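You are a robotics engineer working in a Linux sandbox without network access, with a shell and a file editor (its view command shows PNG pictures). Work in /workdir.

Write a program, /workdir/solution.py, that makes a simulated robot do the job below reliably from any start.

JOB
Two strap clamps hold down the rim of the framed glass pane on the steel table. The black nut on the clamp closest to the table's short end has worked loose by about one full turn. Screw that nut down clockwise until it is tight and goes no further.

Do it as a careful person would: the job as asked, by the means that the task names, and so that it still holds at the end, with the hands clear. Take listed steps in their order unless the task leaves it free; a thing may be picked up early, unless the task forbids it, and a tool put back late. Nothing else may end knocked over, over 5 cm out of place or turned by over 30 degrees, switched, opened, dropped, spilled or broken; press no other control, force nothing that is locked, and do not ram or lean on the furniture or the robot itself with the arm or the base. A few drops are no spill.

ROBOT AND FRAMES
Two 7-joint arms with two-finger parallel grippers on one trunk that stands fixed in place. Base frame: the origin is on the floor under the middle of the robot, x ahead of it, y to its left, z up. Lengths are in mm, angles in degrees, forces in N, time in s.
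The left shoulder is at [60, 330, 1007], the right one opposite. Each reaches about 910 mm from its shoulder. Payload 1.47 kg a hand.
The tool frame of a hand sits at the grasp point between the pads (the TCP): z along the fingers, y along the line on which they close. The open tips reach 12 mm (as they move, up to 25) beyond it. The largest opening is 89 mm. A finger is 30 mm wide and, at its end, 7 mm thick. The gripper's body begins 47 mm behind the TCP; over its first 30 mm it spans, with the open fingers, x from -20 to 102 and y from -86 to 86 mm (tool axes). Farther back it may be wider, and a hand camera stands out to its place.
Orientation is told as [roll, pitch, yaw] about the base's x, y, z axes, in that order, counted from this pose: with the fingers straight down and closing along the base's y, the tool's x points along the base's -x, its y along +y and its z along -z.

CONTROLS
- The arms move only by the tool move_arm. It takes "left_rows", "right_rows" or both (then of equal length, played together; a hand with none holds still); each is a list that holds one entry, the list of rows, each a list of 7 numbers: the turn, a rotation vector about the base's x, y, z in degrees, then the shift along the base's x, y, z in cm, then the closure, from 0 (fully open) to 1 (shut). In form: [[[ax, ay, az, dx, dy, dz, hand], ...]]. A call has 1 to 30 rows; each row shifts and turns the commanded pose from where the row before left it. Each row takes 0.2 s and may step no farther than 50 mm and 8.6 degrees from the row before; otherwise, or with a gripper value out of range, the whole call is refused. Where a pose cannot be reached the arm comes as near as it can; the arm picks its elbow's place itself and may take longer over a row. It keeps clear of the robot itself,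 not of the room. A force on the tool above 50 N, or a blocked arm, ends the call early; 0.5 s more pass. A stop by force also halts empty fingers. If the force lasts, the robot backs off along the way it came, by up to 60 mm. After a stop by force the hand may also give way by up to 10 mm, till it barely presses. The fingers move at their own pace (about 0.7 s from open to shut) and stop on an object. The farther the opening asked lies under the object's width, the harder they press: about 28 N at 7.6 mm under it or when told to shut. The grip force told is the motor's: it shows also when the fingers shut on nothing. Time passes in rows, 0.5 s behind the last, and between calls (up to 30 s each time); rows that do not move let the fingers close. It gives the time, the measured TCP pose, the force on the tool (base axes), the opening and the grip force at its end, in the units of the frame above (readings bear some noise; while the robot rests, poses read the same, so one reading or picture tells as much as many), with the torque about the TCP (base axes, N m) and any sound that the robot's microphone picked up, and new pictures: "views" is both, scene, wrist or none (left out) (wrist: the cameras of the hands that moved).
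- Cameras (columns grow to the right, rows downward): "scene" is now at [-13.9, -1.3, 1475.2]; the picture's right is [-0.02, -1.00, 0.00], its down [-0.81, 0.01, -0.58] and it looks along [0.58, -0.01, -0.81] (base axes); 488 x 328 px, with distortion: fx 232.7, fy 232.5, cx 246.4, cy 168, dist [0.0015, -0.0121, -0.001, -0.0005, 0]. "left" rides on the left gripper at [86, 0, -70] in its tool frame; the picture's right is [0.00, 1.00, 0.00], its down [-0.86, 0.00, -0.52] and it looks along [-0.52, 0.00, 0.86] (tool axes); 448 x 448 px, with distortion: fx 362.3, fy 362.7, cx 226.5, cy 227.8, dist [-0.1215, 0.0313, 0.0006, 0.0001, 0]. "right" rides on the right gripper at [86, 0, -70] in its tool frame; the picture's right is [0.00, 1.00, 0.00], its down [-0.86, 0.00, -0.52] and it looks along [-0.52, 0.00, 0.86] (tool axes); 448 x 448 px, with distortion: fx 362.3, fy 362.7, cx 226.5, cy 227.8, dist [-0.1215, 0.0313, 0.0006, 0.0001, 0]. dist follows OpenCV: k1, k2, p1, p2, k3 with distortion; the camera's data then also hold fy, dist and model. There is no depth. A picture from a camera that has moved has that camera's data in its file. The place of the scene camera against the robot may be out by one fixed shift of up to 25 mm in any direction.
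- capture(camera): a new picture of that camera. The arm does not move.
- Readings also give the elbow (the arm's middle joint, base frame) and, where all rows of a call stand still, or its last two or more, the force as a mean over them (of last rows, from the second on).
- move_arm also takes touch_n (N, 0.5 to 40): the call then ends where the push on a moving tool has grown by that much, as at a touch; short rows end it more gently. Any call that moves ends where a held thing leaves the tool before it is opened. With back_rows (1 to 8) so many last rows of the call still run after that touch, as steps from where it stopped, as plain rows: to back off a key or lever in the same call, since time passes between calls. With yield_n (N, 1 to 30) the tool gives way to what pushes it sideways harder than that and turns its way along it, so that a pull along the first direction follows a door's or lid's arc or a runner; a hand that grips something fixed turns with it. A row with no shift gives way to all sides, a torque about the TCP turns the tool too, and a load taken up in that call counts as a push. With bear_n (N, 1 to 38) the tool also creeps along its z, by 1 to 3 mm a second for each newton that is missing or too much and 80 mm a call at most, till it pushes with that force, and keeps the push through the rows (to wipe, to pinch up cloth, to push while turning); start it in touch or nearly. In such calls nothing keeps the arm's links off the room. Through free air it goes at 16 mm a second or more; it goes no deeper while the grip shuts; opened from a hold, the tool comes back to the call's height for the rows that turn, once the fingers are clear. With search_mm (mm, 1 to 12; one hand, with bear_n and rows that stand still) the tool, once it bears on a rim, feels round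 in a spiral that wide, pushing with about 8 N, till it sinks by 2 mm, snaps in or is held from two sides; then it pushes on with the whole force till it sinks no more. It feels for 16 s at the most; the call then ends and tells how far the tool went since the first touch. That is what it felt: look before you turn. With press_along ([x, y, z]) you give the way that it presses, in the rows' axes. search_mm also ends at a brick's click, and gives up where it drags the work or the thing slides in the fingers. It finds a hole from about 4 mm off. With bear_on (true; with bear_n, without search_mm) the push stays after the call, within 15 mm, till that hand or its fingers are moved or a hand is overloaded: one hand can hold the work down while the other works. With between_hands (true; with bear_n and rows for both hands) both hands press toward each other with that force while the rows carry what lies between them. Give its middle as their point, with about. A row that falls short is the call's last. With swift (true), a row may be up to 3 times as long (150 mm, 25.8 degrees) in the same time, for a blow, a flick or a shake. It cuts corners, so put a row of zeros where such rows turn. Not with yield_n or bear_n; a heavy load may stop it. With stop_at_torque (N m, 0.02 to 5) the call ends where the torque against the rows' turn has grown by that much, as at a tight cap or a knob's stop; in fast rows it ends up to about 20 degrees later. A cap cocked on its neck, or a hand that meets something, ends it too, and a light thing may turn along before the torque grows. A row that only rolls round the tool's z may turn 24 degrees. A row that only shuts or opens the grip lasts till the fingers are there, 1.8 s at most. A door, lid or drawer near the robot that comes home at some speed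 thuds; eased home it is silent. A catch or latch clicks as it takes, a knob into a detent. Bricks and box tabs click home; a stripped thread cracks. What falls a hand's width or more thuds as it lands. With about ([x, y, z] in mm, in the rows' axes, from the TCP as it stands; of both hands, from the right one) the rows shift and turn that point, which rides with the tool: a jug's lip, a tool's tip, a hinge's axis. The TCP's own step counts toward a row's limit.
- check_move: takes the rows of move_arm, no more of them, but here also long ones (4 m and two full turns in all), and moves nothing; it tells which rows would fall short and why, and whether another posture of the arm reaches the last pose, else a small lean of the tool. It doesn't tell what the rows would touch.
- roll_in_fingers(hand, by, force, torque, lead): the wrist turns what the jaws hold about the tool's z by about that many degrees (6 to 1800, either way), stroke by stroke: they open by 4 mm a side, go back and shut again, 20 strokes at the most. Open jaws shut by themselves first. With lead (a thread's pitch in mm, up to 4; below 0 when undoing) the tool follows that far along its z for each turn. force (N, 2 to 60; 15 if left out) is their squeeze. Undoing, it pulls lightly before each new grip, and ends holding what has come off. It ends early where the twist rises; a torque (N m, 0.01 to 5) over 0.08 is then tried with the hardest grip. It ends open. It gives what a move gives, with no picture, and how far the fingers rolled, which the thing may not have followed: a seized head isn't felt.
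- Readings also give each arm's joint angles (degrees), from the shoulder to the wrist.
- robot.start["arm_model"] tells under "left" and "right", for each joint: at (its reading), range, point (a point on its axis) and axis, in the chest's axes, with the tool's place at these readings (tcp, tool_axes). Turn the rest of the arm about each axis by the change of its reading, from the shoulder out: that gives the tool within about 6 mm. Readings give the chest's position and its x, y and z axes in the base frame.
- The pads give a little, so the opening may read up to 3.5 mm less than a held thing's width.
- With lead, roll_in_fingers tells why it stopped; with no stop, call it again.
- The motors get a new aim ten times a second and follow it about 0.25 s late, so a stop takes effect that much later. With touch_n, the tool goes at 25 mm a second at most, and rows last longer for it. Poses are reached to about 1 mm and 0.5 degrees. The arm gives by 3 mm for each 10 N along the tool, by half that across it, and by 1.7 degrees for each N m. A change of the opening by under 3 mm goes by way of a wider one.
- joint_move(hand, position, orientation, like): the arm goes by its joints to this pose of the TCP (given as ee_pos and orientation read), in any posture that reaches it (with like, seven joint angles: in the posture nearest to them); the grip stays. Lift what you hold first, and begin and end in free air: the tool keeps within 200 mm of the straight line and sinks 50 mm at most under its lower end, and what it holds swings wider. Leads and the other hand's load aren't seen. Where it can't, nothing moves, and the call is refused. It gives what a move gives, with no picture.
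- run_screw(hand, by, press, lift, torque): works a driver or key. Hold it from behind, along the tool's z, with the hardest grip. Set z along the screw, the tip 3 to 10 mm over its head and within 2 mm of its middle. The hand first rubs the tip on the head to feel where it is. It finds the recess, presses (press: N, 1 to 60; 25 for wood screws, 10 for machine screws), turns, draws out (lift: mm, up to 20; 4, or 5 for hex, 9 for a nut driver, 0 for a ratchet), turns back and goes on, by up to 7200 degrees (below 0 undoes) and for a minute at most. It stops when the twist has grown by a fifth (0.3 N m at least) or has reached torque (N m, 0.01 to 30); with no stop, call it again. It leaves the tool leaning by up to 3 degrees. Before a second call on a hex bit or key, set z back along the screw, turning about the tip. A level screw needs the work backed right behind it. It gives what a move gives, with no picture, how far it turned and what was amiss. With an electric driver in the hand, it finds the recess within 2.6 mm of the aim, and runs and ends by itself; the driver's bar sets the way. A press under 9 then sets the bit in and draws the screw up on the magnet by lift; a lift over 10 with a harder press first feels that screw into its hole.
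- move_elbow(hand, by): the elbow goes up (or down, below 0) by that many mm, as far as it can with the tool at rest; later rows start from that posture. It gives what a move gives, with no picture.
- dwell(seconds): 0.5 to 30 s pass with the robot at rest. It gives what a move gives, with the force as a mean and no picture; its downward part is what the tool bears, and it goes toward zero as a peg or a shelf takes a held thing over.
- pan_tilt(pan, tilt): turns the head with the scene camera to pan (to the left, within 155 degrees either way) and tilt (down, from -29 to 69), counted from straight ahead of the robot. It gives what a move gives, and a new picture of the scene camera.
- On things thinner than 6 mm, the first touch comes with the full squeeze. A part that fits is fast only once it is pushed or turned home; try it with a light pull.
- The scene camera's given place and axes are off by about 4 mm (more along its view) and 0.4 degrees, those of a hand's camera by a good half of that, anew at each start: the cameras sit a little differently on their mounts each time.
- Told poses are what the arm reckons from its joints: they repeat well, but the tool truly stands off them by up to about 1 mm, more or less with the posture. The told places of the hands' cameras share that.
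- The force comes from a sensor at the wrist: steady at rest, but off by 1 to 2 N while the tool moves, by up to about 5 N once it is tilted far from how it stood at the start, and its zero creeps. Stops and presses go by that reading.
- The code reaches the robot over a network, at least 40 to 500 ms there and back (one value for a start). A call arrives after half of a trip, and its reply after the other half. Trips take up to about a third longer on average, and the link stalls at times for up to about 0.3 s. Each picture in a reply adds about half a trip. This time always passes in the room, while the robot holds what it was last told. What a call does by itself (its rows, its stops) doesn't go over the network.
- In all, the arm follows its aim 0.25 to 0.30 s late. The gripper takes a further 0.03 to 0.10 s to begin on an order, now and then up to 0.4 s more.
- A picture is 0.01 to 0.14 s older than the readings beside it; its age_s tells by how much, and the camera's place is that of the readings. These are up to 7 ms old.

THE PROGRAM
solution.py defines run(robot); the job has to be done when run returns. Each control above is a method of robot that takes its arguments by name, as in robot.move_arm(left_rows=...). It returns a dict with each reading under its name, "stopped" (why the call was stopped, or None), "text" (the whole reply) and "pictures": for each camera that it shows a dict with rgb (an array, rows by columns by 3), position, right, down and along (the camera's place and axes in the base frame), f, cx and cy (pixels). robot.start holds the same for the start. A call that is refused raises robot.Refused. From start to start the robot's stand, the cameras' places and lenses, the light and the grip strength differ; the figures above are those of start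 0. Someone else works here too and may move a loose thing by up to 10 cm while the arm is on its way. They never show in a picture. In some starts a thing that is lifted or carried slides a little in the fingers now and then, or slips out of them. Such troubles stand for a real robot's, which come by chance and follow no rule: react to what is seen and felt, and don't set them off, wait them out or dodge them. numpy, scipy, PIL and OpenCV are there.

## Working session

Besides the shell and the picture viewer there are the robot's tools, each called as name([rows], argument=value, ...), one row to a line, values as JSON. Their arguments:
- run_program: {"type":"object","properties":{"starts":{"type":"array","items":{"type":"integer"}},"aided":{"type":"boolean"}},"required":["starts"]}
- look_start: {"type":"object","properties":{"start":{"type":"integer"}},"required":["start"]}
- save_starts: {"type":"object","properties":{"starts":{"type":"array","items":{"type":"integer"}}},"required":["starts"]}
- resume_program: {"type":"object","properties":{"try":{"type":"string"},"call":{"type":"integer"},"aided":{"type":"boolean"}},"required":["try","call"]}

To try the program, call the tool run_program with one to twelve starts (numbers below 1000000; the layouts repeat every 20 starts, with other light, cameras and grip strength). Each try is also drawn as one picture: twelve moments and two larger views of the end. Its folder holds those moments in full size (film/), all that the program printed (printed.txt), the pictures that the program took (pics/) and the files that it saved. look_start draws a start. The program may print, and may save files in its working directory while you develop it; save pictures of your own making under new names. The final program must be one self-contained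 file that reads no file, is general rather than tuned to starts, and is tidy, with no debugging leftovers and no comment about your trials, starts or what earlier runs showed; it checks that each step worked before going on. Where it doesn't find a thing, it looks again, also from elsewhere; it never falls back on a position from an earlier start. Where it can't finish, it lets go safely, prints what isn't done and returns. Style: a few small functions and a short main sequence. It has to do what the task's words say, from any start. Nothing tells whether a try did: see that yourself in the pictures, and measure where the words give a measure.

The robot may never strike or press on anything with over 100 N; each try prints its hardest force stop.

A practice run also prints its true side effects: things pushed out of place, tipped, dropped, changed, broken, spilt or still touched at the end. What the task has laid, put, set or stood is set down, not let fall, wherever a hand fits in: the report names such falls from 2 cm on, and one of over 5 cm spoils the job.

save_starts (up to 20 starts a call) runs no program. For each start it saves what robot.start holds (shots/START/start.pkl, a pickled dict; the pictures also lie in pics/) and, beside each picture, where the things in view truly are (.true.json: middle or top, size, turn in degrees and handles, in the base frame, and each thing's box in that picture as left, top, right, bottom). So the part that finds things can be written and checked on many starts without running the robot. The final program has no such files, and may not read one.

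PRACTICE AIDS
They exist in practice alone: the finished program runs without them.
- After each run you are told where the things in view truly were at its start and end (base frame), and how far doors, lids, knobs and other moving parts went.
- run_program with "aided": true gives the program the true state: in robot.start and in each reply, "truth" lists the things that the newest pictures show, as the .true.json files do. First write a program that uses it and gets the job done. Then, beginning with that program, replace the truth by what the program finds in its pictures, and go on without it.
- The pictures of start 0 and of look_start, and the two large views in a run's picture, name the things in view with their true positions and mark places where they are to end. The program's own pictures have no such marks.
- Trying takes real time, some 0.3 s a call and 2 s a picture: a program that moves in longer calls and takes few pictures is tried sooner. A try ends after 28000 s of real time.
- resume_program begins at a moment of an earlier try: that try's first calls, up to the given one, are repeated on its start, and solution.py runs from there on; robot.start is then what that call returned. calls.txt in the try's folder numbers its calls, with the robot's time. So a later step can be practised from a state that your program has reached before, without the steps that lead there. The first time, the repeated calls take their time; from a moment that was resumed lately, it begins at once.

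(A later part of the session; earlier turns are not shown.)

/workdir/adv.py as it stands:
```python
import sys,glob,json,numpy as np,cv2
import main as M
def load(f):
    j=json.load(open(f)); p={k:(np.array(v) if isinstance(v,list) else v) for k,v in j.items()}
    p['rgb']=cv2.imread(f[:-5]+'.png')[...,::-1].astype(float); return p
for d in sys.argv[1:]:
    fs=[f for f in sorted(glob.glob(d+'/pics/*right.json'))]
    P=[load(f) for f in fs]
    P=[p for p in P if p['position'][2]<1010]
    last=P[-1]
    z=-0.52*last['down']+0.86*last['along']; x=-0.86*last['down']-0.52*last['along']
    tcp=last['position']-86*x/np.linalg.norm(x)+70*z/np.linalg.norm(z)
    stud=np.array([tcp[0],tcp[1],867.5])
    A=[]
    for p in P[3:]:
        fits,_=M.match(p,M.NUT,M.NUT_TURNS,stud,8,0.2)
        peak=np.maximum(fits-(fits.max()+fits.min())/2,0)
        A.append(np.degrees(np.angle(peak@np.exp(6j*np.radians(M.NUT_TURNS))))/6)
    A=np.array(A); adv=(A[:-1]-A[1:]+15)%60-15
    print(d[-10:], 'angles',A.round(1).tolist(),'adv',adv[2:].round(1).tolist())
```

run_program(starts=[20016,21117,22218,23319,24400,25501,26602,27703,28804,29907,31008,32111])

```text
start 20016: the program ran to its end; ended at 139 s after 53 calls; force stops 0; side effects: none; picture: runs/014_start20016/film.png
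truly, at the start (base frame, mm): outer clamp nut middle [643.0, 3.0, 857.0], turned to 210.0 degrees (shut -150.0, open 720.0); pack one catch middle [596.0, 299.0, 918.0], turned to -0.0 degrees (shut 0.0, open 9.0); drill battery middle [594.0, 299.0, 862.0], turned 92.0 degrees; drill head rocker switch middle [668.0, 277.0, 930.0], turned to -12.0 degrees (shut -12.0, open 12.0); steel step block middle [548.0, 3.0, 842.0], turned -90.0 degrees; steel clamp strap middle [625.0, 3.0, 836.0], turned -90.0 degrees; outer clamp washer middle [643.0, 3.0, 849.0], slid to 1.1 (shut -1.0, open 6.0); stop screw middle [643.0, 104.0, 797.0], turned 90.0 degrees; wooden block middle [695.0, 8.0, 817.0], turned 90.0 degrees; drill tool head middle [760.0, 320.0, 890.0], turned 92.0 degrees; stop screw middle [744.0, 155.0, 797.0], turned 90.0 degrees
truly, at the end (base frame, mm): outer clamp nut middle [643.0, 3.0, 856.0], turned to -151.0 degrees (shut -150.0, open 720.0); steel step block middle [548.0, 3.0, 842.0], turned -90.0 degrees; steel clamp strap middle [625.0, 3.0, 836.0], turned -90.0 degrees; outer clamp washer middle [643.0, 3.0, 847.0], slid to -0.8 (shut -1.0, open 6.0); pack one catch middle [596.0, 299.0, 918.0], turned to -0.0 degrees (shut 0.0, open 9.0); wooden block middle [695.0, 8.0, 817.0], turned 90.0 degrees; stop screw middle [643.0, 104.0, 797.0], turned 90.0 degrees; drill head speed dial middle [670.0, 324.0, 936.0], turned to -45.0 degrees (shut -45.0, open 45.0); drill battery middle [594.0, 299.0, 862.0], turned 92.0 degrees; drill head rocker switch middle [668.0, 277.0, 930.0], turned to -12.0 degrees (shut -12.0, open 12.0); stop screw middle [744.0, 155.0, 797.0], turned 90.0 degrees; framed glass pane middle [802.0, -4.0, 805.0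], turned 90.0 degrees
truly, parts that move: outer clamp nut turns from -150 (shut) to 720 (open) degrees: 210 at the start, -151 to 210 on the way, -151 at the end; pack one catch turns from 0 (shut) to 9 (open) degrees: -0 at the start, -0 to -0 on the way, -0 at the end; drill head rocker switch turns from -12 (shut) to 12 (open) degrees: -12 at the start, -12 to -12 on the way, -12 at the end; outer clamp washer slides from -1 (shut) to 6 (open) mm: 1.1 at the start, -0.8 to 1.1 on the way, -0.8 at the end; inner clamp washer slides from -1 (shut) to 6 (open) mm: -0.7 at the start, -0.7 to -0.7 on the way, -0.7 at the end; drill head speed dial turns from -45 (shut) to 45 (open) degrees: -45 at the start, -45 to -45 on the way, -45 at the end
The nut is tight and goes no further.

start 21117: the program ran to its end; ended at 156 s after 58 calls; force stops 0; side effects: none; picture: runs/014_start21117/film.png
truly, at the start (base frame, mm): outer clamp nut middle [643.0, 2.0, 857.0], turned to 210.0 degrees (shut -150.0, open 720.0); pack one catch middle [596.0, 299.0, 918.0], turned to -0.0 degrees (shut 0.0, open 9.0); steel step block middle [548.0, 2.0, 842.0], turned -90.0 degrees; drill battery middle [594.0, 299.0, 862.0], turned 91.0 degrees; drill head rocker switch middle [669.0, 277.0, 930.0], turned to -12.0 degrees (shut -12.0, open 12.0); drill head speed dial middle [671.0, 324.0, 936.0], turned to -45.0 degrees (shut -45.0, open 45.0); steel clamp strap middle [625.0, 2.0, 836.0], turned -90.0 degrees; outer clamp washer middle [643.0, 2.0, 849.0], slid to 1.1 (shut -1.0, open 6.0); stop screw middle [643.0, 104.0, 797.0], turned 90.0 degrees
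truly, at the end (base frame, mm): outer clamp nut middle [643.0, 2.0, 856.0], turned to -149.3 degrees (shut -150.0, open 720.0); steel step block middle [548.0, 2.0, 842.0], turned -90.0 degrees; steel clamp strap middle [625.0, 2.0, 836.0], turned -90.0 degrees; outer clamp washer middle [643.0, 2.0, 847.0], slid to -0.8 (shut -1.0, open 6.0); pack one catch middle [596.0, 299.0, 918.0], turned to -0.0 degrees (shut 0.0, open 9.0); wooden block middle [695.0, 7.0, 817.0], turned 90.0 degrees; stop screw middle [643.0, 104.0, 797.0], turned 90.0 degrees; drill head speed dial middle [671.0, 324.0, 936.0], turned to -45.0 degrees (shut -45.0, open 45.0); drill battery middle [594.0, 299.0, 862.0], turned 91.0 degrees; drill head rocker switch middle [669.0, 277.0, 930.0], turned to -12.0 degrees (shut -12.0, open 12.0); stop screw middle [744.0, 155.0, 797.0], turned 90.0 degrees; framed glass pane middle [802.0, -5.0, 805.0], turned 90.0 degrees
truly, parts that move: outer clamp nut turns from -150 (shut) to 720 (open) degrees: 210 at the start, -149.3 to 210 on the way, -149.3 at the end; pack one catch turns from 0 (shut) to 9 (open) degrees: -0 at the start, -0 to -0 on the way, -0 at the end; drill head rocker switch turns from -12 (shut) to 12 (open) degrees: -12 at the start, -12 to -12 on the way, -12 at the end; drill head speed dial turns from -45 (shut) to 45 (open) degrees: -45 at the start, -45 to -45 on the way, -45 at the end; outer clamp washer slides from -1 (shut) to 6 (open) mm: 1.1 at the start, -0.8 to 1.1 on the way, -0.8 at the end
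The nut is tight and goes no further.

start 22218: the program ran to its end; ended at 151 s after 63 calls; force stops 0; side effects: none; picture: runs/014_start22218/film.png
truly, at the start (base frame, mm): outer clamp nut middle [643.0, 3.0, 857.0], turned to 210.0 degrees (shut -150.0, open 720.0); steel step block middle [548.0, 3.0, 842.0], turned -90.0 degrees; drill battery middle [594.0, 299.0, 862.0], turned 92.0 degrees; drill head rocker switch middle [668.0, 277.0, 930.0], turned to -12.0 degrees (shut -12.0, open 12.0); steel clamp strap middle [625.0, 3.0, 836.0], turned -90.0 degrees; outer clamp washer middle [643.0, 3.0, 849.0], slid to 1.1 (shut -1.0, open 6.0); stop screw middle [643.0, 104.0, 797.0], turned 90.0 degrees; wooden block middle [695.0, 8.0, 817.0], turned 90.0 degrees
truly, at the end (base frame, mm): outer clamp nut middle [643.0, 3.0, 856.0], turned to -152.5 degrees (shut -150.0, open 720.0); steel step block middle [548.0, 3.0, 842.0], turned -90.0 degrees; steel clamp strap middle [625.0, 3.0, 836.0], turned -90.0 degrees; outer clamp washer middle [643.0, 3.0, 847.0], slid to -0.8 (shut -1.0, open 6.0); pack one catch middle [596.0, 299.0, 918.0], turned to -0.0 degrees (shut 0.0, open 9.0); wooden block middle [695.0, 8.0, 817.0], turned 90.0 degrees; stop screw middle [643.0, 104.0, 797.0], turned 90.0 degrees; drill head speed dial middle [670.0, 324.0, 936.0], turned to -45.0 degrees (shut -45.0, open 45.0); drill battery middle [594.0, 299.0, 862.0], turned 92.0 degrees; drill head rocker switch middle [668.0, 277.0, 930.0], turned to -12.0 degrees (shut -12.0, open 12.0); stop screw middle [744.0, 155.0, 797.0], turned 90.0 degrees; framed glass pane middle [802.0, -4.0, 805.0], turned 90.0 degrees
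truly, parts that move: outer clamp nut turns from -150 (shut) to 720 (open) degrees: 210 at the start, -152.5 to 210 on the way, -152.5 at the end; drill head rocker switch turns from -12 (shut) to 12 (open) degrees: -12 at the start, -12 to -12 on the way, -12 at the end; outer clamp washer slides from -1 (shut) to 6 (open) mm: 1.1 at the start, -0.8 to 1.1 on the way, -0.8 at the end; pack one catch turns from 0 (shut) to 9 (open) degrees: -0 at the start, -0 to -0 on the way, -0 at the end; drill head speed dial turns from -45 (shut) to 45 (open) degrees: -45 at the start, -45 to -45 on the way, -45 at the end
The nut is tight and goes no further.

start 23319: the program ran to its end; ended at 182 s after 73 calls; force stops 0; side effects: none; picture: runs/014_start23319/film.png
truly, at the start (base frame, mm): outer clamp nut middle [643.0, 3.0, 857.0], turned to 210.0 degrees (shut -150.0, open 720.0); steel step block middle [548.0, 3.0, 842.0], turned -90.0 degrees; pack one catch middle [596.0, 299.0, 918.0], turned to -0.0 degrees (shut 0.0, open 9.0); steel clamp strap middle [625.0, 3.0, 836.0], turned -90.0 degrees; outer clamp washer middle [643.0, 3.0, 849.0], slid to 1.1 (shut -1.0, open 6.0); drill battery middle [594.0, 299.0, 862.0], turned 92.0 degrees; drill head rocker switch middle [668.0, 277.0, 930.0], turned to -12.0 degrees (shut -12.0, open 12.0); drill head speed dial middle [670.0, 324.0, 936.0], turned to -45.0 degrees (shut -45.0, open 45.0); wooden block middle [695.0, 8.0, 817.0], turned 90.0 degrees; stop screw middle [643.0, 104.0, 797.0], turned 90.0 degrees
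truly, at the end (base frame, mm): outer clamp nut middle [643.0, 3.0, 855.0], turned to -168.1 degrees (shut -150.0, open 720.0); steel step block middle [548.0, 3.0, 842.0], turned -90.0 degrees; steel clamp strap middle [625.0, 3.0, 836.0], turned -90.0 degrees; outer clamp washer middle [643.0, 3.0, 847.0], slid to -0.9 (shut -1.0, open 6.0); pack one catch middle [596.0, 299.0, 918.0], turned to -0.0 degrees (shut 0.0, open 9.0); wooden block middle [695.0, 8.0, 817.0], turned 90.0 degrees; stop screw middle [643.0, 104.0, 797.0], turned 90.0 degrees; drill head speed dial middle [670.0, 324.0, 936.0], turned to -45.0 degrees (shut -45.0, open 45.0); drill battery middle [594.0, 299.0, 862.0], turned 92.0 degrees; drill head rocker switch middle [668.0, 277.0, 930.0], turned to -12.0 degrees (shut -12.0, open 12.0); stop screw middle [744.0, 155.0, 797.0], turned 90.0 degrees; framed glass pane middle [802.0, -4.0, 805.0], turned 90.0 degrees
truly, parts that move: outer clamp nut turns from -150 (shut) to 720 (open) degrees: 210 at the start, -168.1 to 210 on the way, -168.1 at the end; pack one catch turns from 0 (shut) to 9 (open) degrees: -0 at the start, -0 to -0 on the way, -0 at the end; outer clamp washer slides from -1 (shut) to 6 (open) mm: 1.1 at the start, -0.9 to 1.1 on the way, -0.9 at the end; drill head rocker switch turns from -12 (shut) to 12 (open) degrees: -12 at the start, -12 to -12 on the way, -12 at the end; drill head speed dial turns from -45 (shut) to 45 (open) degrees: -45 at the start, -45 to -45 on the way, -45 at the end; inner clamp nut turns from -150 (shut) to 720 (open) degrees: -141.4 at the start, -141.4 to -140.1 on the way, -140.1 at the end
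The nut is tight and goes no further.

start 24400: the program ran to its end; ended at 138 s after 53 calls; force stops 0; side effects: none; picture: runs/014_start24400/film.png
truly, at the start (base frame, mm): outer clamp nut middle [543.0, 2.0, 857.0], turned to 210.0 degrees (shut -150.0, open 720.0); pack one catch middle [496.0, 299.0, 918.0], turned to -0.0 degrees (shut 0.0, open 9.0); drill head rocker switch middle [569.0, 277.0, 930.0], turned to -12.0 degrees (shut -12.0, open 12.0); drill battery middle [494.0, 299.0, 862.0], turned 91.0 degrees; steel step block middle [448.0, 2.0, 842.0], turned -90.0 degrees; steel clamp strap middle [525.0, 2.0, 836.0], turned -90.0 degrees; outer clamp washer middle [543.0, 2.0, 849.0], slid to 1.1 (shut -1.0, open 6.0); stop screw middle [543.0, 104.0, 797.0], turned 90.0 degrees; drill tool head middle [660.0, 319.0, 890.0], turned 92.0 degrees; wooden block middle [595.0, 7.0, 817.0], turned 90.0 degrees; stop screw middle [644.0, 155.0, 797.0], turned 90.0 degrees
truly, at the end (base frame, mm): outer clamp nut middle [543.0, 2.0, 856.0], turned to -152.5 degrees (shut -150.0, open 720.0); outer clamp washer middle [543.0, 2.0, 847.0], slid to -0.8 (shut -1.0, open 6.0); steel clamp strap middle [525.0, 2.0, 836.0], turned -90.0 degrees; steel step block middle [448.0, 2.0, 842.0], turned -90.0 degrees; pack one catch middle [496.0, 299.0, 918.0], turned to -0.0 degrees (shut 0.0, open 9.0); wooden block middle [595.0, 7.0, 817.0], turned 90.0 degrees; drill head speed dial middle [571.0, 324.0, 936.0], turned to -45.0 degrees (shut -45.0, open 45.0); drill head rocker switch middle [569.0, 277.0, 930.0], turned to -12.0 degrees (shut -12.0, open 12.0); stop screw middle [543.0, 104.0, 797.0], turned 90.0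 degrees; drill battery middle [494.0, 299.0, 862.0], turned 91.0 degrees; framed glass pane middle [702.0, -5.0, 805.0], turned 90.0 degrees; stop screw middle [644.0, 155.0, 797.0], turned 90.0 degrees; drill tool head middle [660.0, 319.0, 890.0], turned 92.0 degrees; wooden block middle [810.0, 12.0, 817.0], turned 90.0 degrees
truly, parts that move: outer clamp nut turns from -150 (shut) to 720 (open) degrees: 210 at the start, -152.5 to 210 on the way, -152.5 at the end; pack one catch turns from 0 (shut) to 9 (open) degrees: -0 at the start, -0 to -0 on the way, -0 at the end; drill head rocker switch turns from -12 (shut) to 12 (open) degrees: -12 at the start, -12 to -12 on the way, -12 at the end; outer clamp washer slides from -1 (shut) to 6 (open) mm: 1.1 at the start, -0.8 to 1.1 on the way, -0.8 at the end; inner clamp nut turns from -150 (shut) to 720 (open) degrees: -141.4 at the start, -141.4 to -140.5 on the way, -140.5 at the end; inner clamp washer slides from -1 (shut) to 6 (open) mm: -0.7 at the start, -0.7 to -0.7 on the way, -0.7 at the end; drill head speed dial turns from -45 (shut) to 45 (open) degrees: -45 at the start, -45 to -45 on the way, -45 at the end
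The nut is tight and goes no further.

start 25501: the program ran to its end; ended at 178 s after 63 calls; force stops 0; side effects: none; picture: runs/014_start25501/film.png
truly, at the start (base frame, mm): outer clamp nut middle [593.0, -47.0, 857.0], turned to 210.0 degrees (shut -150.0, open 720.0); pack one catch middle [546.0, 249.0, 918.0], turned to -0.0 degrees (shut 0.0, open 9.0); drill head rocker switch middle [618.0, 227.0, 930.0], turned to -12.0 degrees (shut -12.0, open 12.0); drill battery middle [544.0, 249.0, 862.0], turned 92.0 degrees; drill head speed dial middle [620.0, 274.0, 936.0], turned to -45.0 degrees (shut -45.0, open 45.0); steel step block middle [498.0, -47.0, 842.0], turned -90.0 degrees; steel clamp strap middle [575.0, -47.0, 836.0], turned -90.0 degrees; outer clamp washer middle [593.0, -47.0, 849.0], slid to 1.1 (shut -1.0, open 6.0); stop screw middle [593.0, 54.0, 797.0], turned 90.0 degrees; wooden block middle [645.0, -42.0, 817.0], turned 90.0 degrees; drill tool head middle [710.0, 269.0, 890.0], turned 92.0 degrees
truly, at the end (base frame, mm): outer clamp nut middle [593.0, -47.0, 856.0], turned to -155.6 degrees (shut -150.0, open 720.0); steel step block middle [498.0, -47.0, 842.0], turned -90.0 degrees; steel clamp strap middle [575.0, -47.0, 836.0], turned -90.0 degrees; outer clamp washer middle [593.0, -47.0, 847.0], slid to -0.8 (shut -1.0, open 6.0); pack one catch middle [546.0, 249.0, 918.0], turned to -0.0 degrees (shut 0.0, open 9.0); stop screw middle [593.0, 54.0, 797.0], turned 90.0 degrees; wooden block middle [645.0, -42.0, 817.0], turned 90.0 degrees; drill head rocker switch middle [618.0, 227.0, 930.0], turned to -12.0 degrees (shut -12.0, open 12.0); drill head speed dial middle [620.0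, 274.0, 936.0], turned to -45.0 degrees (shut -45.0, open 45.0); drill battery middle [544.0, 249.0, 862.0], turned 92.0 degrees; stop screw middle [694.0, 105.0, 797.0], turned 90.0 degrees; framed glass pane middle [752.0, -54.0, 805.0], turned 90.0 degrees; drill tool head middle [710.0, 269.0, 890.0], turned 92.0 degrees
truly, parts that move: outer clamp nut turns from -150 (shut) to 720 (open) degrees: 210 at the start, -155.7 to 210 on the way, -155.6 at the end; pack one catch turns from 0 (shut) to 9 (open) degrees: -0 at the start, -0 to -0 on the way, -0 at the end; drill head rocker switch turns from -12 (shut) to 12 (open) degrees: -12 at the start, -12 to -12 on the way, -12 at the end; drill head speed dial turns from -45 (shut) to 45 (open) degrees: -45 at the start, -45 to -45 on the way, -45 at the end; outer clamp washer slides from -1 (shut) to 6 (open) mm: 1.1 at the start, -0.8 to 1.1 on the way, -0.8 at the end; inner clamp nut turns from -150 (shut) to 720 (open) degrees: -141.4 at the start, -141.4 to -140.1 on the way, -140.1 at the end
The nut is tight and goes no further.

start 26602: the program ran to its end; ended at 121 s after 48 calls; force stops 0; side effects: none; picture: runs/014_start26602/film.png
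truly, at the start (base frame, mm): outer clamp nut middle [593.0, 3.0, 857.0], turned to 210.0 degrees (shut -150.0, open 720.0); pack one catch middle [546.0, 299.0, 918.0], turned to -0.0 degrees (shut 0.0, open 9.0); drill head rocker switch middle [618.0, 277.0, 930.0], turned to -12.0 degrees (shut -12.0, open 12.0); drill battery middle [544.0, 299.0, 862.0], turned 92.0 degrees; steel step block middle [498.0, 3.0, 842.0], turned -90.0 degrees; steel clamp strap middle [575.0, 3.0, 836.0], turned -90.0 degrees; stop screw middle [593.0, 104.0, 797.0], turned 90.0 degrees; outer clamp washer middle [593.0, 3.0, 849.0], slid to 1.1 (shut -1.0, open 6.0); drill tool head middle [710.0, 319.0, 890.0], turned 92.0 degrees; wooden block middle [645.0, 8.0, 817.0], turned 90.0 degrees; stop screw middle [694.0, 155.0, 797.0], turned 90.0 degrees
truly, at the end (base frame, mm): outer clamp nut middle [593.0, 3.0, 856.0], turned to -148.4 degrees (shut -150.0, open 720.0); steel step block middle [498.0, 3.0, 842.0], turned -90.0 degrees; steel clamp strap middle [575.0, 3.0, 836.0], turned -90.0 degrees; outer clamp washer middle [593.0, 3.0, 847.0], slid to -0.8 (shut -1.0, open 6.0); pack one catch middle [546.0, 299.0, 918.0], turned to -0.0 degrees (shut 0.0, open 9.0); wooden block middle [645.0, 8.0, 817.0], turned 90.0 degrees; stop screw middle [593.0, 104.0, 797.0], turned 90.0 degrees; drill head speed dial middle [620.0, 324.0, 936.0], turned to -45.0 degrees (shut -45.0, open 45.0); drill head rocker switch middle [618.0, 277.0, 930.0], turned to -12.0 degrees (shut -12.0, open 12.0); drill battery middle [544.0, 299.0, 862.0], turned 92.0 degrees; framed glass pane middle [752.0, -4.0, 805.0], turned 90.0 degrees; stop screw middle [694.0, 155.0, 797.0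], turned 90.0 degrees; drill tool head middle [710.0, 319.0, 890.0], turned 92.0 degrees
truly, parts that move: outer clamp nut turns from -150 (shut) to 720 (open) degrees: 210 at the start, -148.4 to 210 on the way, -148.4 at the end; pack one catch turns from 0 (shut) to 9 (open) degrees: -0 at the start, -0 to -0 on the way, -0 at the end; drill head rocker switch turns from -12 (shut) to 12 (open) degrees: -12 at the start, -12 to -12 on the way, -12 at the end; outer clamp washer slides from -1 (shut) to 6 (open) mm: 1.1 at the start, -0.8 to 1.1 on the way, -0.8 at the end; inner clamp nut turns from -150 (shut) to 720 (open) degrees: -141.4 at the start, -141.4 to -140.7 on the way, -140.7 at the end; inner clamp washer slides from -1 (shut) to 6 (open) mm: -0.7 at the start, -0.7 to -0.7 on the way, -0.7 at the end; drill head speed dial turns from -45 (shut) to 45 (open) degrees: -45 at the start, -45 to -45 on the way, -45 at the end
The nut is tight and goes no further.

start 27703: the program ran to its end; ended at 147 s after 53 calls; force stops 0; side effects: none; picture: runs/014_start27703/film.png
truly, at the start (base frame, mm): pack one catch middle [596.0, 299.0, 918.0], turned to -0.0 degrees (shut 0.0, open 9.0); drill battery middle [594.0, 299.0, 862.0], turned 92.0 degrees; drill head rocker switch middle [668.0, 277.0, 930.0], turned to -12.0 degrees (shut -12.0, open 12.0); drill head speed dial middle [670.0, 324.0, 936.0], turned to -45.0 degrees (shut -45.0, open 45.0); steel step block middle [548.0, 3.0, 842.0], turned -90.0 degrees; stop screw middle [643.0, 104.0, 797.0], turned 90.0 degrees; steel clamp strap middle [625.0, 3.0, 836.0], turned -90.0 degrees; drill tool head middle [760.0, 320.0, 890.0], turned 92.0 degrees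; wooden block middle [695.0, 8.0, 817.0], turned 90.0 degrees; stop screw middle [744.0, 155.0, 797.0], turned 90.0 degrees
truly, at the end (base frame, mm): outer clamp nut middle [643.0, 3.0, 856.0], turned to -145.7 degrees (shut -150.0, open 720.0); steel step block middle [548.0, 3.0, 842.0], turned -90.0 degrees; steel clamp strap middle [625.0, 3.0, 836.0], turned -90.0 degrees; outer clamp washer middle [643.0, 3.0, 847.0], slid to -0.8 (shut -1.0, open 6.0); pack one catch middle [596.0, 299.0, 918.0], turned to -0.0 degrees (shut 0.0, open 9.0); wooden block middle [695.0, 8.0, 817.0], turned 90.0 degrees; stop screw middle [643.0, 104.0, 797.0], turned 90.0 degrees; drill head speed dial middle [670.0, 324.0, 936.0], turned to -45.0 degrees (shut -45.0, open 45.0); drill battery middle [594.0, 299.0, 862.0], turned 92.0 degrees; drill head rocker switch middle [668.0, 277.0, 930.0], turned to -12.0 degrees (shut -12.0, open 12.0); stop screw middle [744.0, 155.0, 797.0], turned 90.0 degrees; framed glass pane middle [802.0, -4.0, 805.0], turned 90.0 degrees
truly, parts that move: pack one catch turns from 0 (shut) to 9 (open) degrees: -0 at the start, -0 to -0 on the way, -0 at the end; drill head rocker switch turns from -12 (shut) to 12 (open) degrees: -12 at the start, -12 to -12 on the way, -12 at the end; drill head speed dial turns from -45 (shut) to 45 (open) degrees: -45 at the start, -45 to -45 on the way, -45 at the end; outer clamp nut turns from -150 (shut) to 720 (open) degrees: 210 at the start, -145.7 to 210 on the way, -145.7 at the end; outer clamp washer slides from -1 (shut) to 6 (open) mm: 1.1 at the start, -0.8 to 1.1 on the way, -0.8 at the end
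The nut is tight and goes no further.

start 28804: the program ran to its end; ended at 166 s after 58 calls; force stops 0; side effects: none; picture: runs/014_start28804/film.png
truly, at the start (base frame, mm): outer clamp nut middle [543.0, 2.0, 857.0], turned to 210.0 degrees (shut -150.0, open 720.0); pack one catch middle [496.0, 299.0, 918.0], turned to -0.0 degrees (shut 0.0, open 9.0); steel step block middle [448.0, 2.0, 842.0], turned -90.0 degrees; drill battery middle [494.0, 299.0, 862.0], turned 91.0 degrees; steel clamp strap middle [525.0, 2.0, 836.0], turned -90.0 degrees; outer clamp washer middle [543.0, 2.0, 849.0], slid to 1.1 (shut -1.0, open 6.0); stop screw middle [543.0, 104.0, 797.0], turned 90.0 degrees; wooden block middle [595.0, 7.0, 817.0], turned 90.0 degrees; stop screw middle [644.0, 155.0, 797.0], turned 90.0 degrees; drill tool head middle [660.0, 319.0, 890.0], turned 92.0 degrees
truly, at the end (base frame, mm): outer clamp nut middle [543.0, 2.0, 856.0], turned to -151.3 degrees (shut -150.0, open 720.0); outer clamp washer middle [543.0, 2.0, 847.0], slid to -0.8 (shut -1.0, open 6.0); steel clamp strap middle [525.0, 2.0, 836.0], turned -90.0 degrees; steel step block middle [448.0, 2.0, 842.0], turned -90.0 degrees; pack one catch middle [496.0, 299.0, 918.0], turned to -0.0 degrees (shut 0.0, open 9.0); wooden block middle [595.0, 7.0, 817.0], turned 90.0 degrees; drill head speed dial middle [571.0, 324.0, 936.0], turned to -45.0 degrees (shut -45.0, open 45.0); drill head rocker switch middle [569.0, 277.0, 930.0], turned to -12.0 degrees (shut -12.0, open 12.0); stop screw middle [543.0, 104.0, 797.0], turned 90.0 degrees; drill battery middle [494.0, 299.0, 862.0], turned 91.0 degrees; framed glass pane middle [702.0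, -5.0, 805.0], turned 90.0 degrees; stop screw middle [644.0, 155.0, 797.0], turned 90.0 degrees; drill tool head middle [660.0, 319.0, 890.0], turned 92.0 degrees; wooden block middle [810.0, 12.0, 817.0], turned 90.0 degrees
truly, parts that move: outer clamp nut turns from -150 (shut) to 720 (open) degrees: 210 at the start, -151.3 to 210 on the way, -151.3 at the end; pack one catch turns from 0 (shut) to 9 (open) degrees: -0 at the start, -0 to -0 on the way, -0 at the end; outer clamp washer slides from -1 (shut) to 6 (open) mm: 1.1 at the start, -0.8 to 1.1 on the way, -0.8 at the end; inner clamp nut turns from -150 (shut) to 720 (open) degrees: -141.4 at the start, -141.4 to -140.2 on the way, -140.2 at the end; inner clamp washer slides from -1 (shut) to 6 (open) mm: -0.7 at the start, -0.7 to -0.7 on the way, -0.7 at the end; drill head speed dial turns from -45 (shut) to 45 (open) degrees: -45 at the start, -45 to -45 on the way, -45 at the end; drill head rocker switch turns from -12 (shut) to 12 (open) degrees: -12 at the start, -12 to -12 on the way, -12 at the end
The nut is tight and goes no further.

start 29907: the program ran to its end; ended at 149 s after 58 calls; force stops 0; side effects: none; picture: runs/014_start29907/film.png
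truly, at the start (base frame, mm): outer clamp nut middle [643.0, 3.0, 857.0], turned to 210.0 degrees (shut -150.0, open 720.0); pack one catch middle [596.0, 299.0, 918.0], turned to -0.0 degrees (shut 0.0, open 9.0); steel step block middle [548.0, 3.0, 842.0], turned -90.0 degrees; drill battery middle [594.0, 299.0, 862.0], turned 92.0 degrees; drill head rocker switch middle [668.0, 277.0, 930.0], turned to -12.0 degrees (shut -12.0, open 12.0); steel clamp strap middle [625.0, 3.0, 836.0], turned -90.0 degrees; drill head speed dial middle [670.0, 324.0, 936.0], turned to -45.0 degrees (shut -45.0, open 45.0); outer clamp washer middle [643.0, 3.0, 849.0], slid to 1.1 (shut -1.0, open 6.0); stop screw middle [643.0, 104.0, 797.0], turned 90.0 degrees; wooden block middle [695.0, 8.0, 817.0], turned 90.0 degrees
truly, at the end (base frame, mm): outer clamp nut middle [643.0, 3.0, 856.0], turned to -139.2 degrees (shut -150.0, open 720.0); steel step block middle [548.0, 3.0, 842.0], turned -90.0 degrees; steel clamp strap middle [625.0, 3.0, 836.0], turned -90.0 degrees; outer clamp washer middle [643.0, 3.0, 847.0], slid to -0.7 (shut -1.0, open 6.0); pack one catch middle [596.0, 299.0, 918.0], turned to -0.0 degrees (shut 0.0, open 9.0); wooden block middle [695.0, 8.0, 817.0], turned 90.0 degrees; stop screw middle [643.0, 104.0, 797.0], turned 90.0 degrees; drill head speed dial middle [670.0, 324.0, 936.0], turned to -45.0 degrees (shut -45.0, open 45.0); drill battery middle [594.0, 299.0, 862.0], turned 92.0 degrees; drill head rocker switch middle [668.0, 277.0, 930.0], turned to -12.0 degrees (shut -12.0, open 12.0); stop screw middle [744.0, 155.0, 797.0], turned 90.0 degrees; framed glass pane middle [802.0, -4.0, 805.0], turned 90.0 degrees
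truly, parts that move: outer clamp nut turns from -150 (shut) to 720 (open) degrees: 210 at the start, -139.3 to 210.4 on the way, -139.2 at the end; pack one catch turns from 0 (shut) to 9 (open) degrees: -0 at the start, -0 to -0 on the way, -0 at the end; drill head rocker switch turns from -12 (shut) to 12 (open) degrees: -12 at the start, -12 to -12 on the way, -12 at the end; drill head speed dial turns from -45 (shut) to 45 (open) degrees: -45 at the start, -45 to -45 on the way, -45 at the end; outer clamp washer slides from -1 (shut) to 6 (open) mm: 1.1 at the start, -0.7 to 1.1 on the way, -0.7 at the end
The nut is tight and goes no further.

start 31008: the program ran to its end; ended at 185 s after 63 calls; force stops 0; side effects: none; picture: runs/014_start31008/film.png
truly, at the start (base frame, mm): outer clamp nut middle [543.0, 3.0, 857.0], turned to 210.0 degrees (shut -150.0, open 720.0); steel step block middle [448.0, 3.0, 842.0], turned -90.0 degrees; steel clamp strap middle [525.0, 3.0, 836.0], turned -90.0 degrees; outer clamp washer middle [543.0, 3.0, 849.0], slid to 1.1 (shut -1.0, open 6.0); pack one catch middle [496.0, 299.0, 918.0], turned to -0.0 degrees (shut 0.0, open 9.0); drill head rocker switch middle [568.0, 277.0, 930.0], turned to -12.0 degrees (shut -12.0, open 12.0); drill head speed dial middle [570.0, 324.0, 936.0], turned to -45.0 degrees (shut -45.0, open 45.0); wooden block middle [595.0, 8.0, 817.0], turned 90.0 degrees; drill battery middle [494.0, 299.0, 862.0], turned 92.0 degrees; stop screw middle [543.0, 104.0, 797.0], turned 90.0 degrees; framed glass pane middle [702.0, -4.0, 805.0], turned 90.0 degrees; drill tool head middle [660.0, 319.0, 890.0], turned 92.0 degrees; stop screw middle [644.0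, 155.0, 797.0], turned 90.0 degrees
truly, at the end (base frame, mm): outer clamp nut middle [543.0, 3.0, 856.0], turned to -153.5 degrees (shut -150.0, open 720.0); outer clamp washer middle [543.0, 3.0, 847.0], slid to -0.8 (shut -1.0, open 6.0); steel clamp strap middle [525.0, 3.0, 836.0], turned -90.0 degrees; steel step block middle [448.0, 3.0, 842.0], turned -90.0 degrees; pack one catch middle [496.0, 299.0, 918.0], turned to -0.0 degrees (shut 0.0, open 9.0); wooden block middle [595.0, 8.0, 817.0], turned 90.0 degrees; drill head speed dial middle [570.0, 324.0, 936.0], turned to -45.0 degrees (shut -45.0, open 45.0); drill head rocker switch middle [568.0, 277.0, 930.0], turned to -12.0 degrees (shut -12.0, open 12.0); stop screw middle [543.0, 104.0, 797.0], turned 90.0 degrees; drill battery middle [494.0, 299.0, 862.0], turned 92.0 degrees; framed glass pane middle [702.0, -4.0, 805.0], turned 90.0 degrees; stop screw middle [644.0, 155.0, 797.0], turned 90.0 degrees; drill tool head middle [660.0, 319.0, 890.0], turned 92.0 degrees; wooden block middle [810.0, 12.0, 817.0], turned 90.0 degrees
truly, parts that move: outer clamp nut turns from -150 (shut) to 720 (open) degrees: 210 at the start, -153.5 to 210 on the way, -153.5 at the end; outer clamp washer slides from -1 (shut) to 6 (open) mm: 1.1 at the start, -0.8 to 1.1 on the way, -0.8 at the end; pack one catch turns from 0 (shut) to 9 (open) degrees: -0 at the start, -0 to -0 on the way, -0 at the end; drill head rocker switch turns from -12 (shut) to 12 (open) degrees: -12 at the start, -12 to -12 on the way, -12 at the end; drill head speed dial turns from -45 (shut) to 45 (open) degrees: -45 at the start, -45 to -45 on the way, -45 at the end; inner clamp nut turns from -150 (shut) to 720 (open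) degrees: -141.4 at the start, -141.4 to -140.1 on the way, -140.1 at the end
The nut is tight and goes no further.

start 32111: the program ran to its end; ended at 141 s after 58 calls; force stops 0; side effects: none; picture: runs/014_start32111/film.png
truly, at the start (base frame, mm): outer clamp nut middle [643.0, 3.0, 857.0], turned to 210.0 degrees (shut -150.0, open 720.0); drill battery middle [594.0, 299.0, 862.0], turned 92.0 degrees; drill head rocker switch middle [668.0, 277.0, 930.0], turned to -12.0 degrees (shut -12.0, open 12.0); steel step block middle [548.0, 3.0, 842.0], turned -90.0 degrees; steel clamp strap middle [625.0, 3.0, 836.0], turned -90.0 degrees; stop screw middle [643.0, 104.0, 797.0], turned 90.0 degrees; outer clamp washer middle [643.0, 3.0, 849.0], slid to 1.1 (shut -1.0, open 6.0); wooden block middle [695.0, 8.0, 817.0], turned 90.0 degrees; drill tool head middle [760.0, 320.0, 890.0], turned 92.0 degrees; stop screw middle [744.0, 155.0, 797.0], turned 90.0 degrees
truly, at the end (base frame, mm): outer clamp nut middle [643.0, 3.0, 856.0], turned to -156.6 degrees (shut -150.0, open 720.0); steel step block middle [548.0, 3.0, 842.0], turned -90.0 degrees; steel clamp strap middle [625.0, 3.0, 836.0], turned -90.0 degrees; outer clamp washer middle [643.0, 3.0, 847.0], slid to -0.8 (shut -1.0, open 6.0); pack one catch middle [596.0, 299.0, 918.0], turned to -0.0 degrees (shut 0.0, open 9.0); wooden block middle [695.0, 8.0, 817.0], turned 90.0 degrees; stop screw middle [643.0, 104.0, 797.0], turned 90.0 degrees; drill head speed dial middle [670.0, 324.0, 936.0], turned to -45.0 degrees (shut -45.0, open 45.0); drill battery middle [594.0, 299.0, 862.0], turned 92.0 degrees; drill head rocker switch middle [668.0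, 277.0, 930.0], turned to -12.0 degrees (shut -12.0, open 12.0); stop screw middle [744.0, 155.0, 797.0], turned 90.0 degrees; framed glass pane middle [802.0, -4.0, 805.0], turned 90.0 degrees
truly, parts that move: outer clamp nut turns from -150 (shut) to 720 (open) degrees: 210 at the start, -156.6 to 210 on the way, -156.6 at the end; drill head rocker switch turns from -12 (shut) to 12 (open) degrees: -12 at the start, -12 to -12 on the way, -12 at the end; outer clamp washer slides from -1 (shut) to 6 (open) mm: 1.1 at the start, -0.8 to 1.1 on the way, -0.8 at the end; pack one catch turns from 0 (shut) to 9 (open) degrees: -0 at the start, -0 to -0 on the way, -0 at the end; drill head speed dial turns from -45 (shut) to 45 (open) degrees: -45 at the start, -45 to -45 on the way, -45 at the end
The nut is tight and goes no further.
```

```bash
cd /workdir && python3 adv.py runs/014_start* | sed 's/angles.*adv/adv/' ; cmp solution.py runs/014_start29907/solution.py && echo same; cat runs/014_start*/printed.txt | sort | uniq -c
```

```text
start20016 adv [-11.1, 7.0, 3.0, 1.4, 0.7, 0.6]
start21117 adv [44.0, 5.0, 5.2, 4.1, -0.5, 0.6, 3.3]
start22218 adv [32.3, 4.8, 4.7, 0.1, 3.4, 2.3, 1.0, 0.4]
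start23319 adv [43.5, 5.9, 1.9, 3.3, 2.5, 1.3, 2.4, 2.0, -0.1, 2.0]
start24400 adv [-14.3, 7.6, 1.7, 3.1, 0.1, -0.5]
start25501 adv [-13.5, 2.5, 2.7, 2.1, 3.6, 0.9, 1.5, -0.3]
start26602 adv [35.7, 5.1, 1.1, 1.1, 1.0]
start27703 adv [28.7, 5.6, 5.8, -0.4, 0.5, 2.5]
start28804 adv [41.5, 4.8, 5.6, 3.2, 0.1, 3.1, -1.0]
start29907 adv [40.1, 3.9, 3.4, 1.3, 0.7, 2.5, 1.3]
start31008 adv [44.9, 7.8, 2.6, 1.7, 1.6, 0.6, 1.6, 2.3]
start32111 adv [-6.5, 5.0, 3.2, 2.6, 1.2, 0.7, 1.8]
same
     12 The nut is tight and goes no further.
```

View /workdir/runs/014_start29907/film.png

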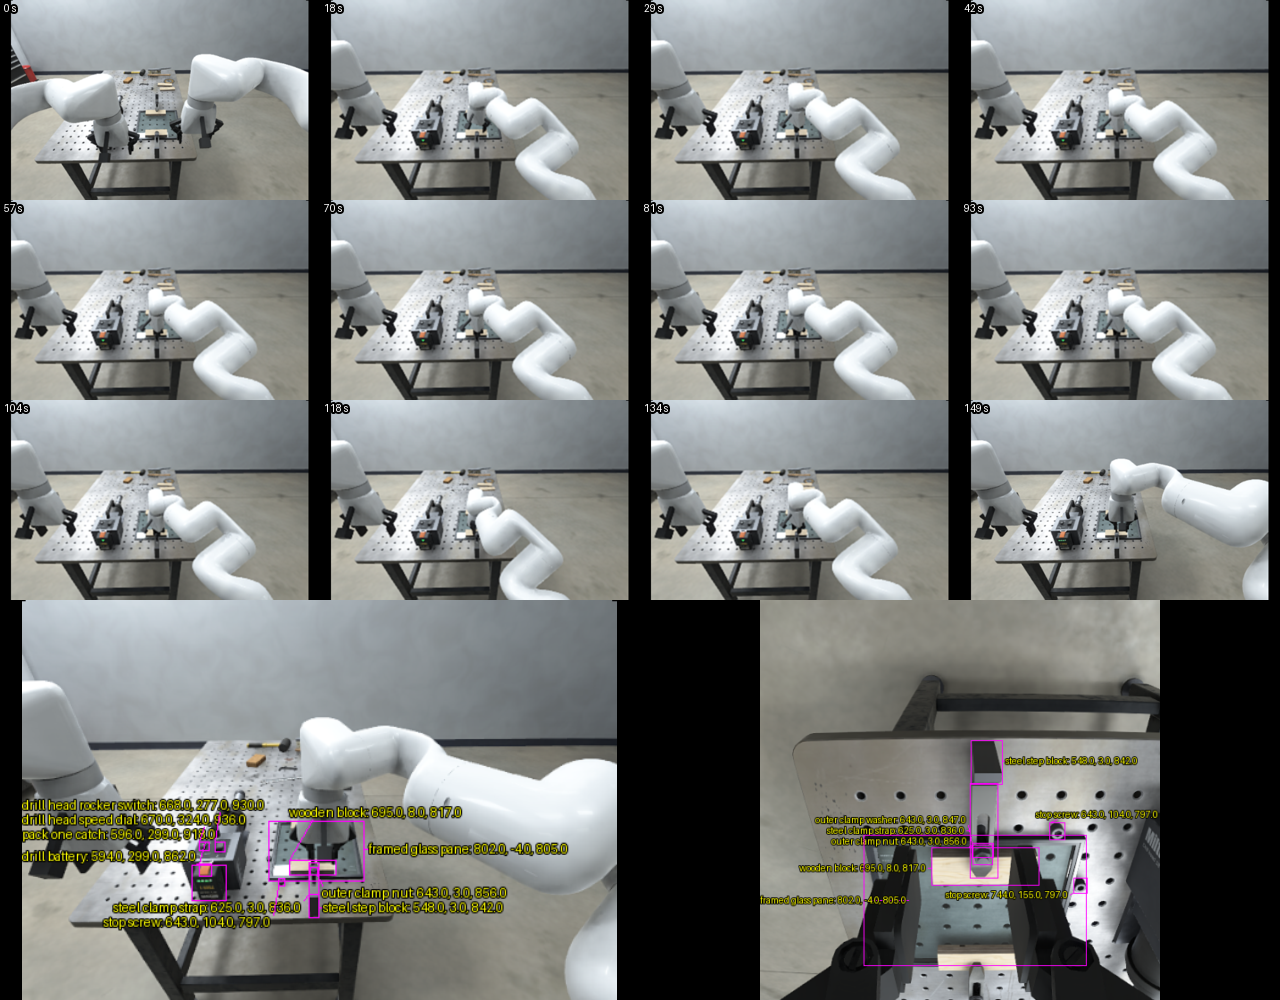

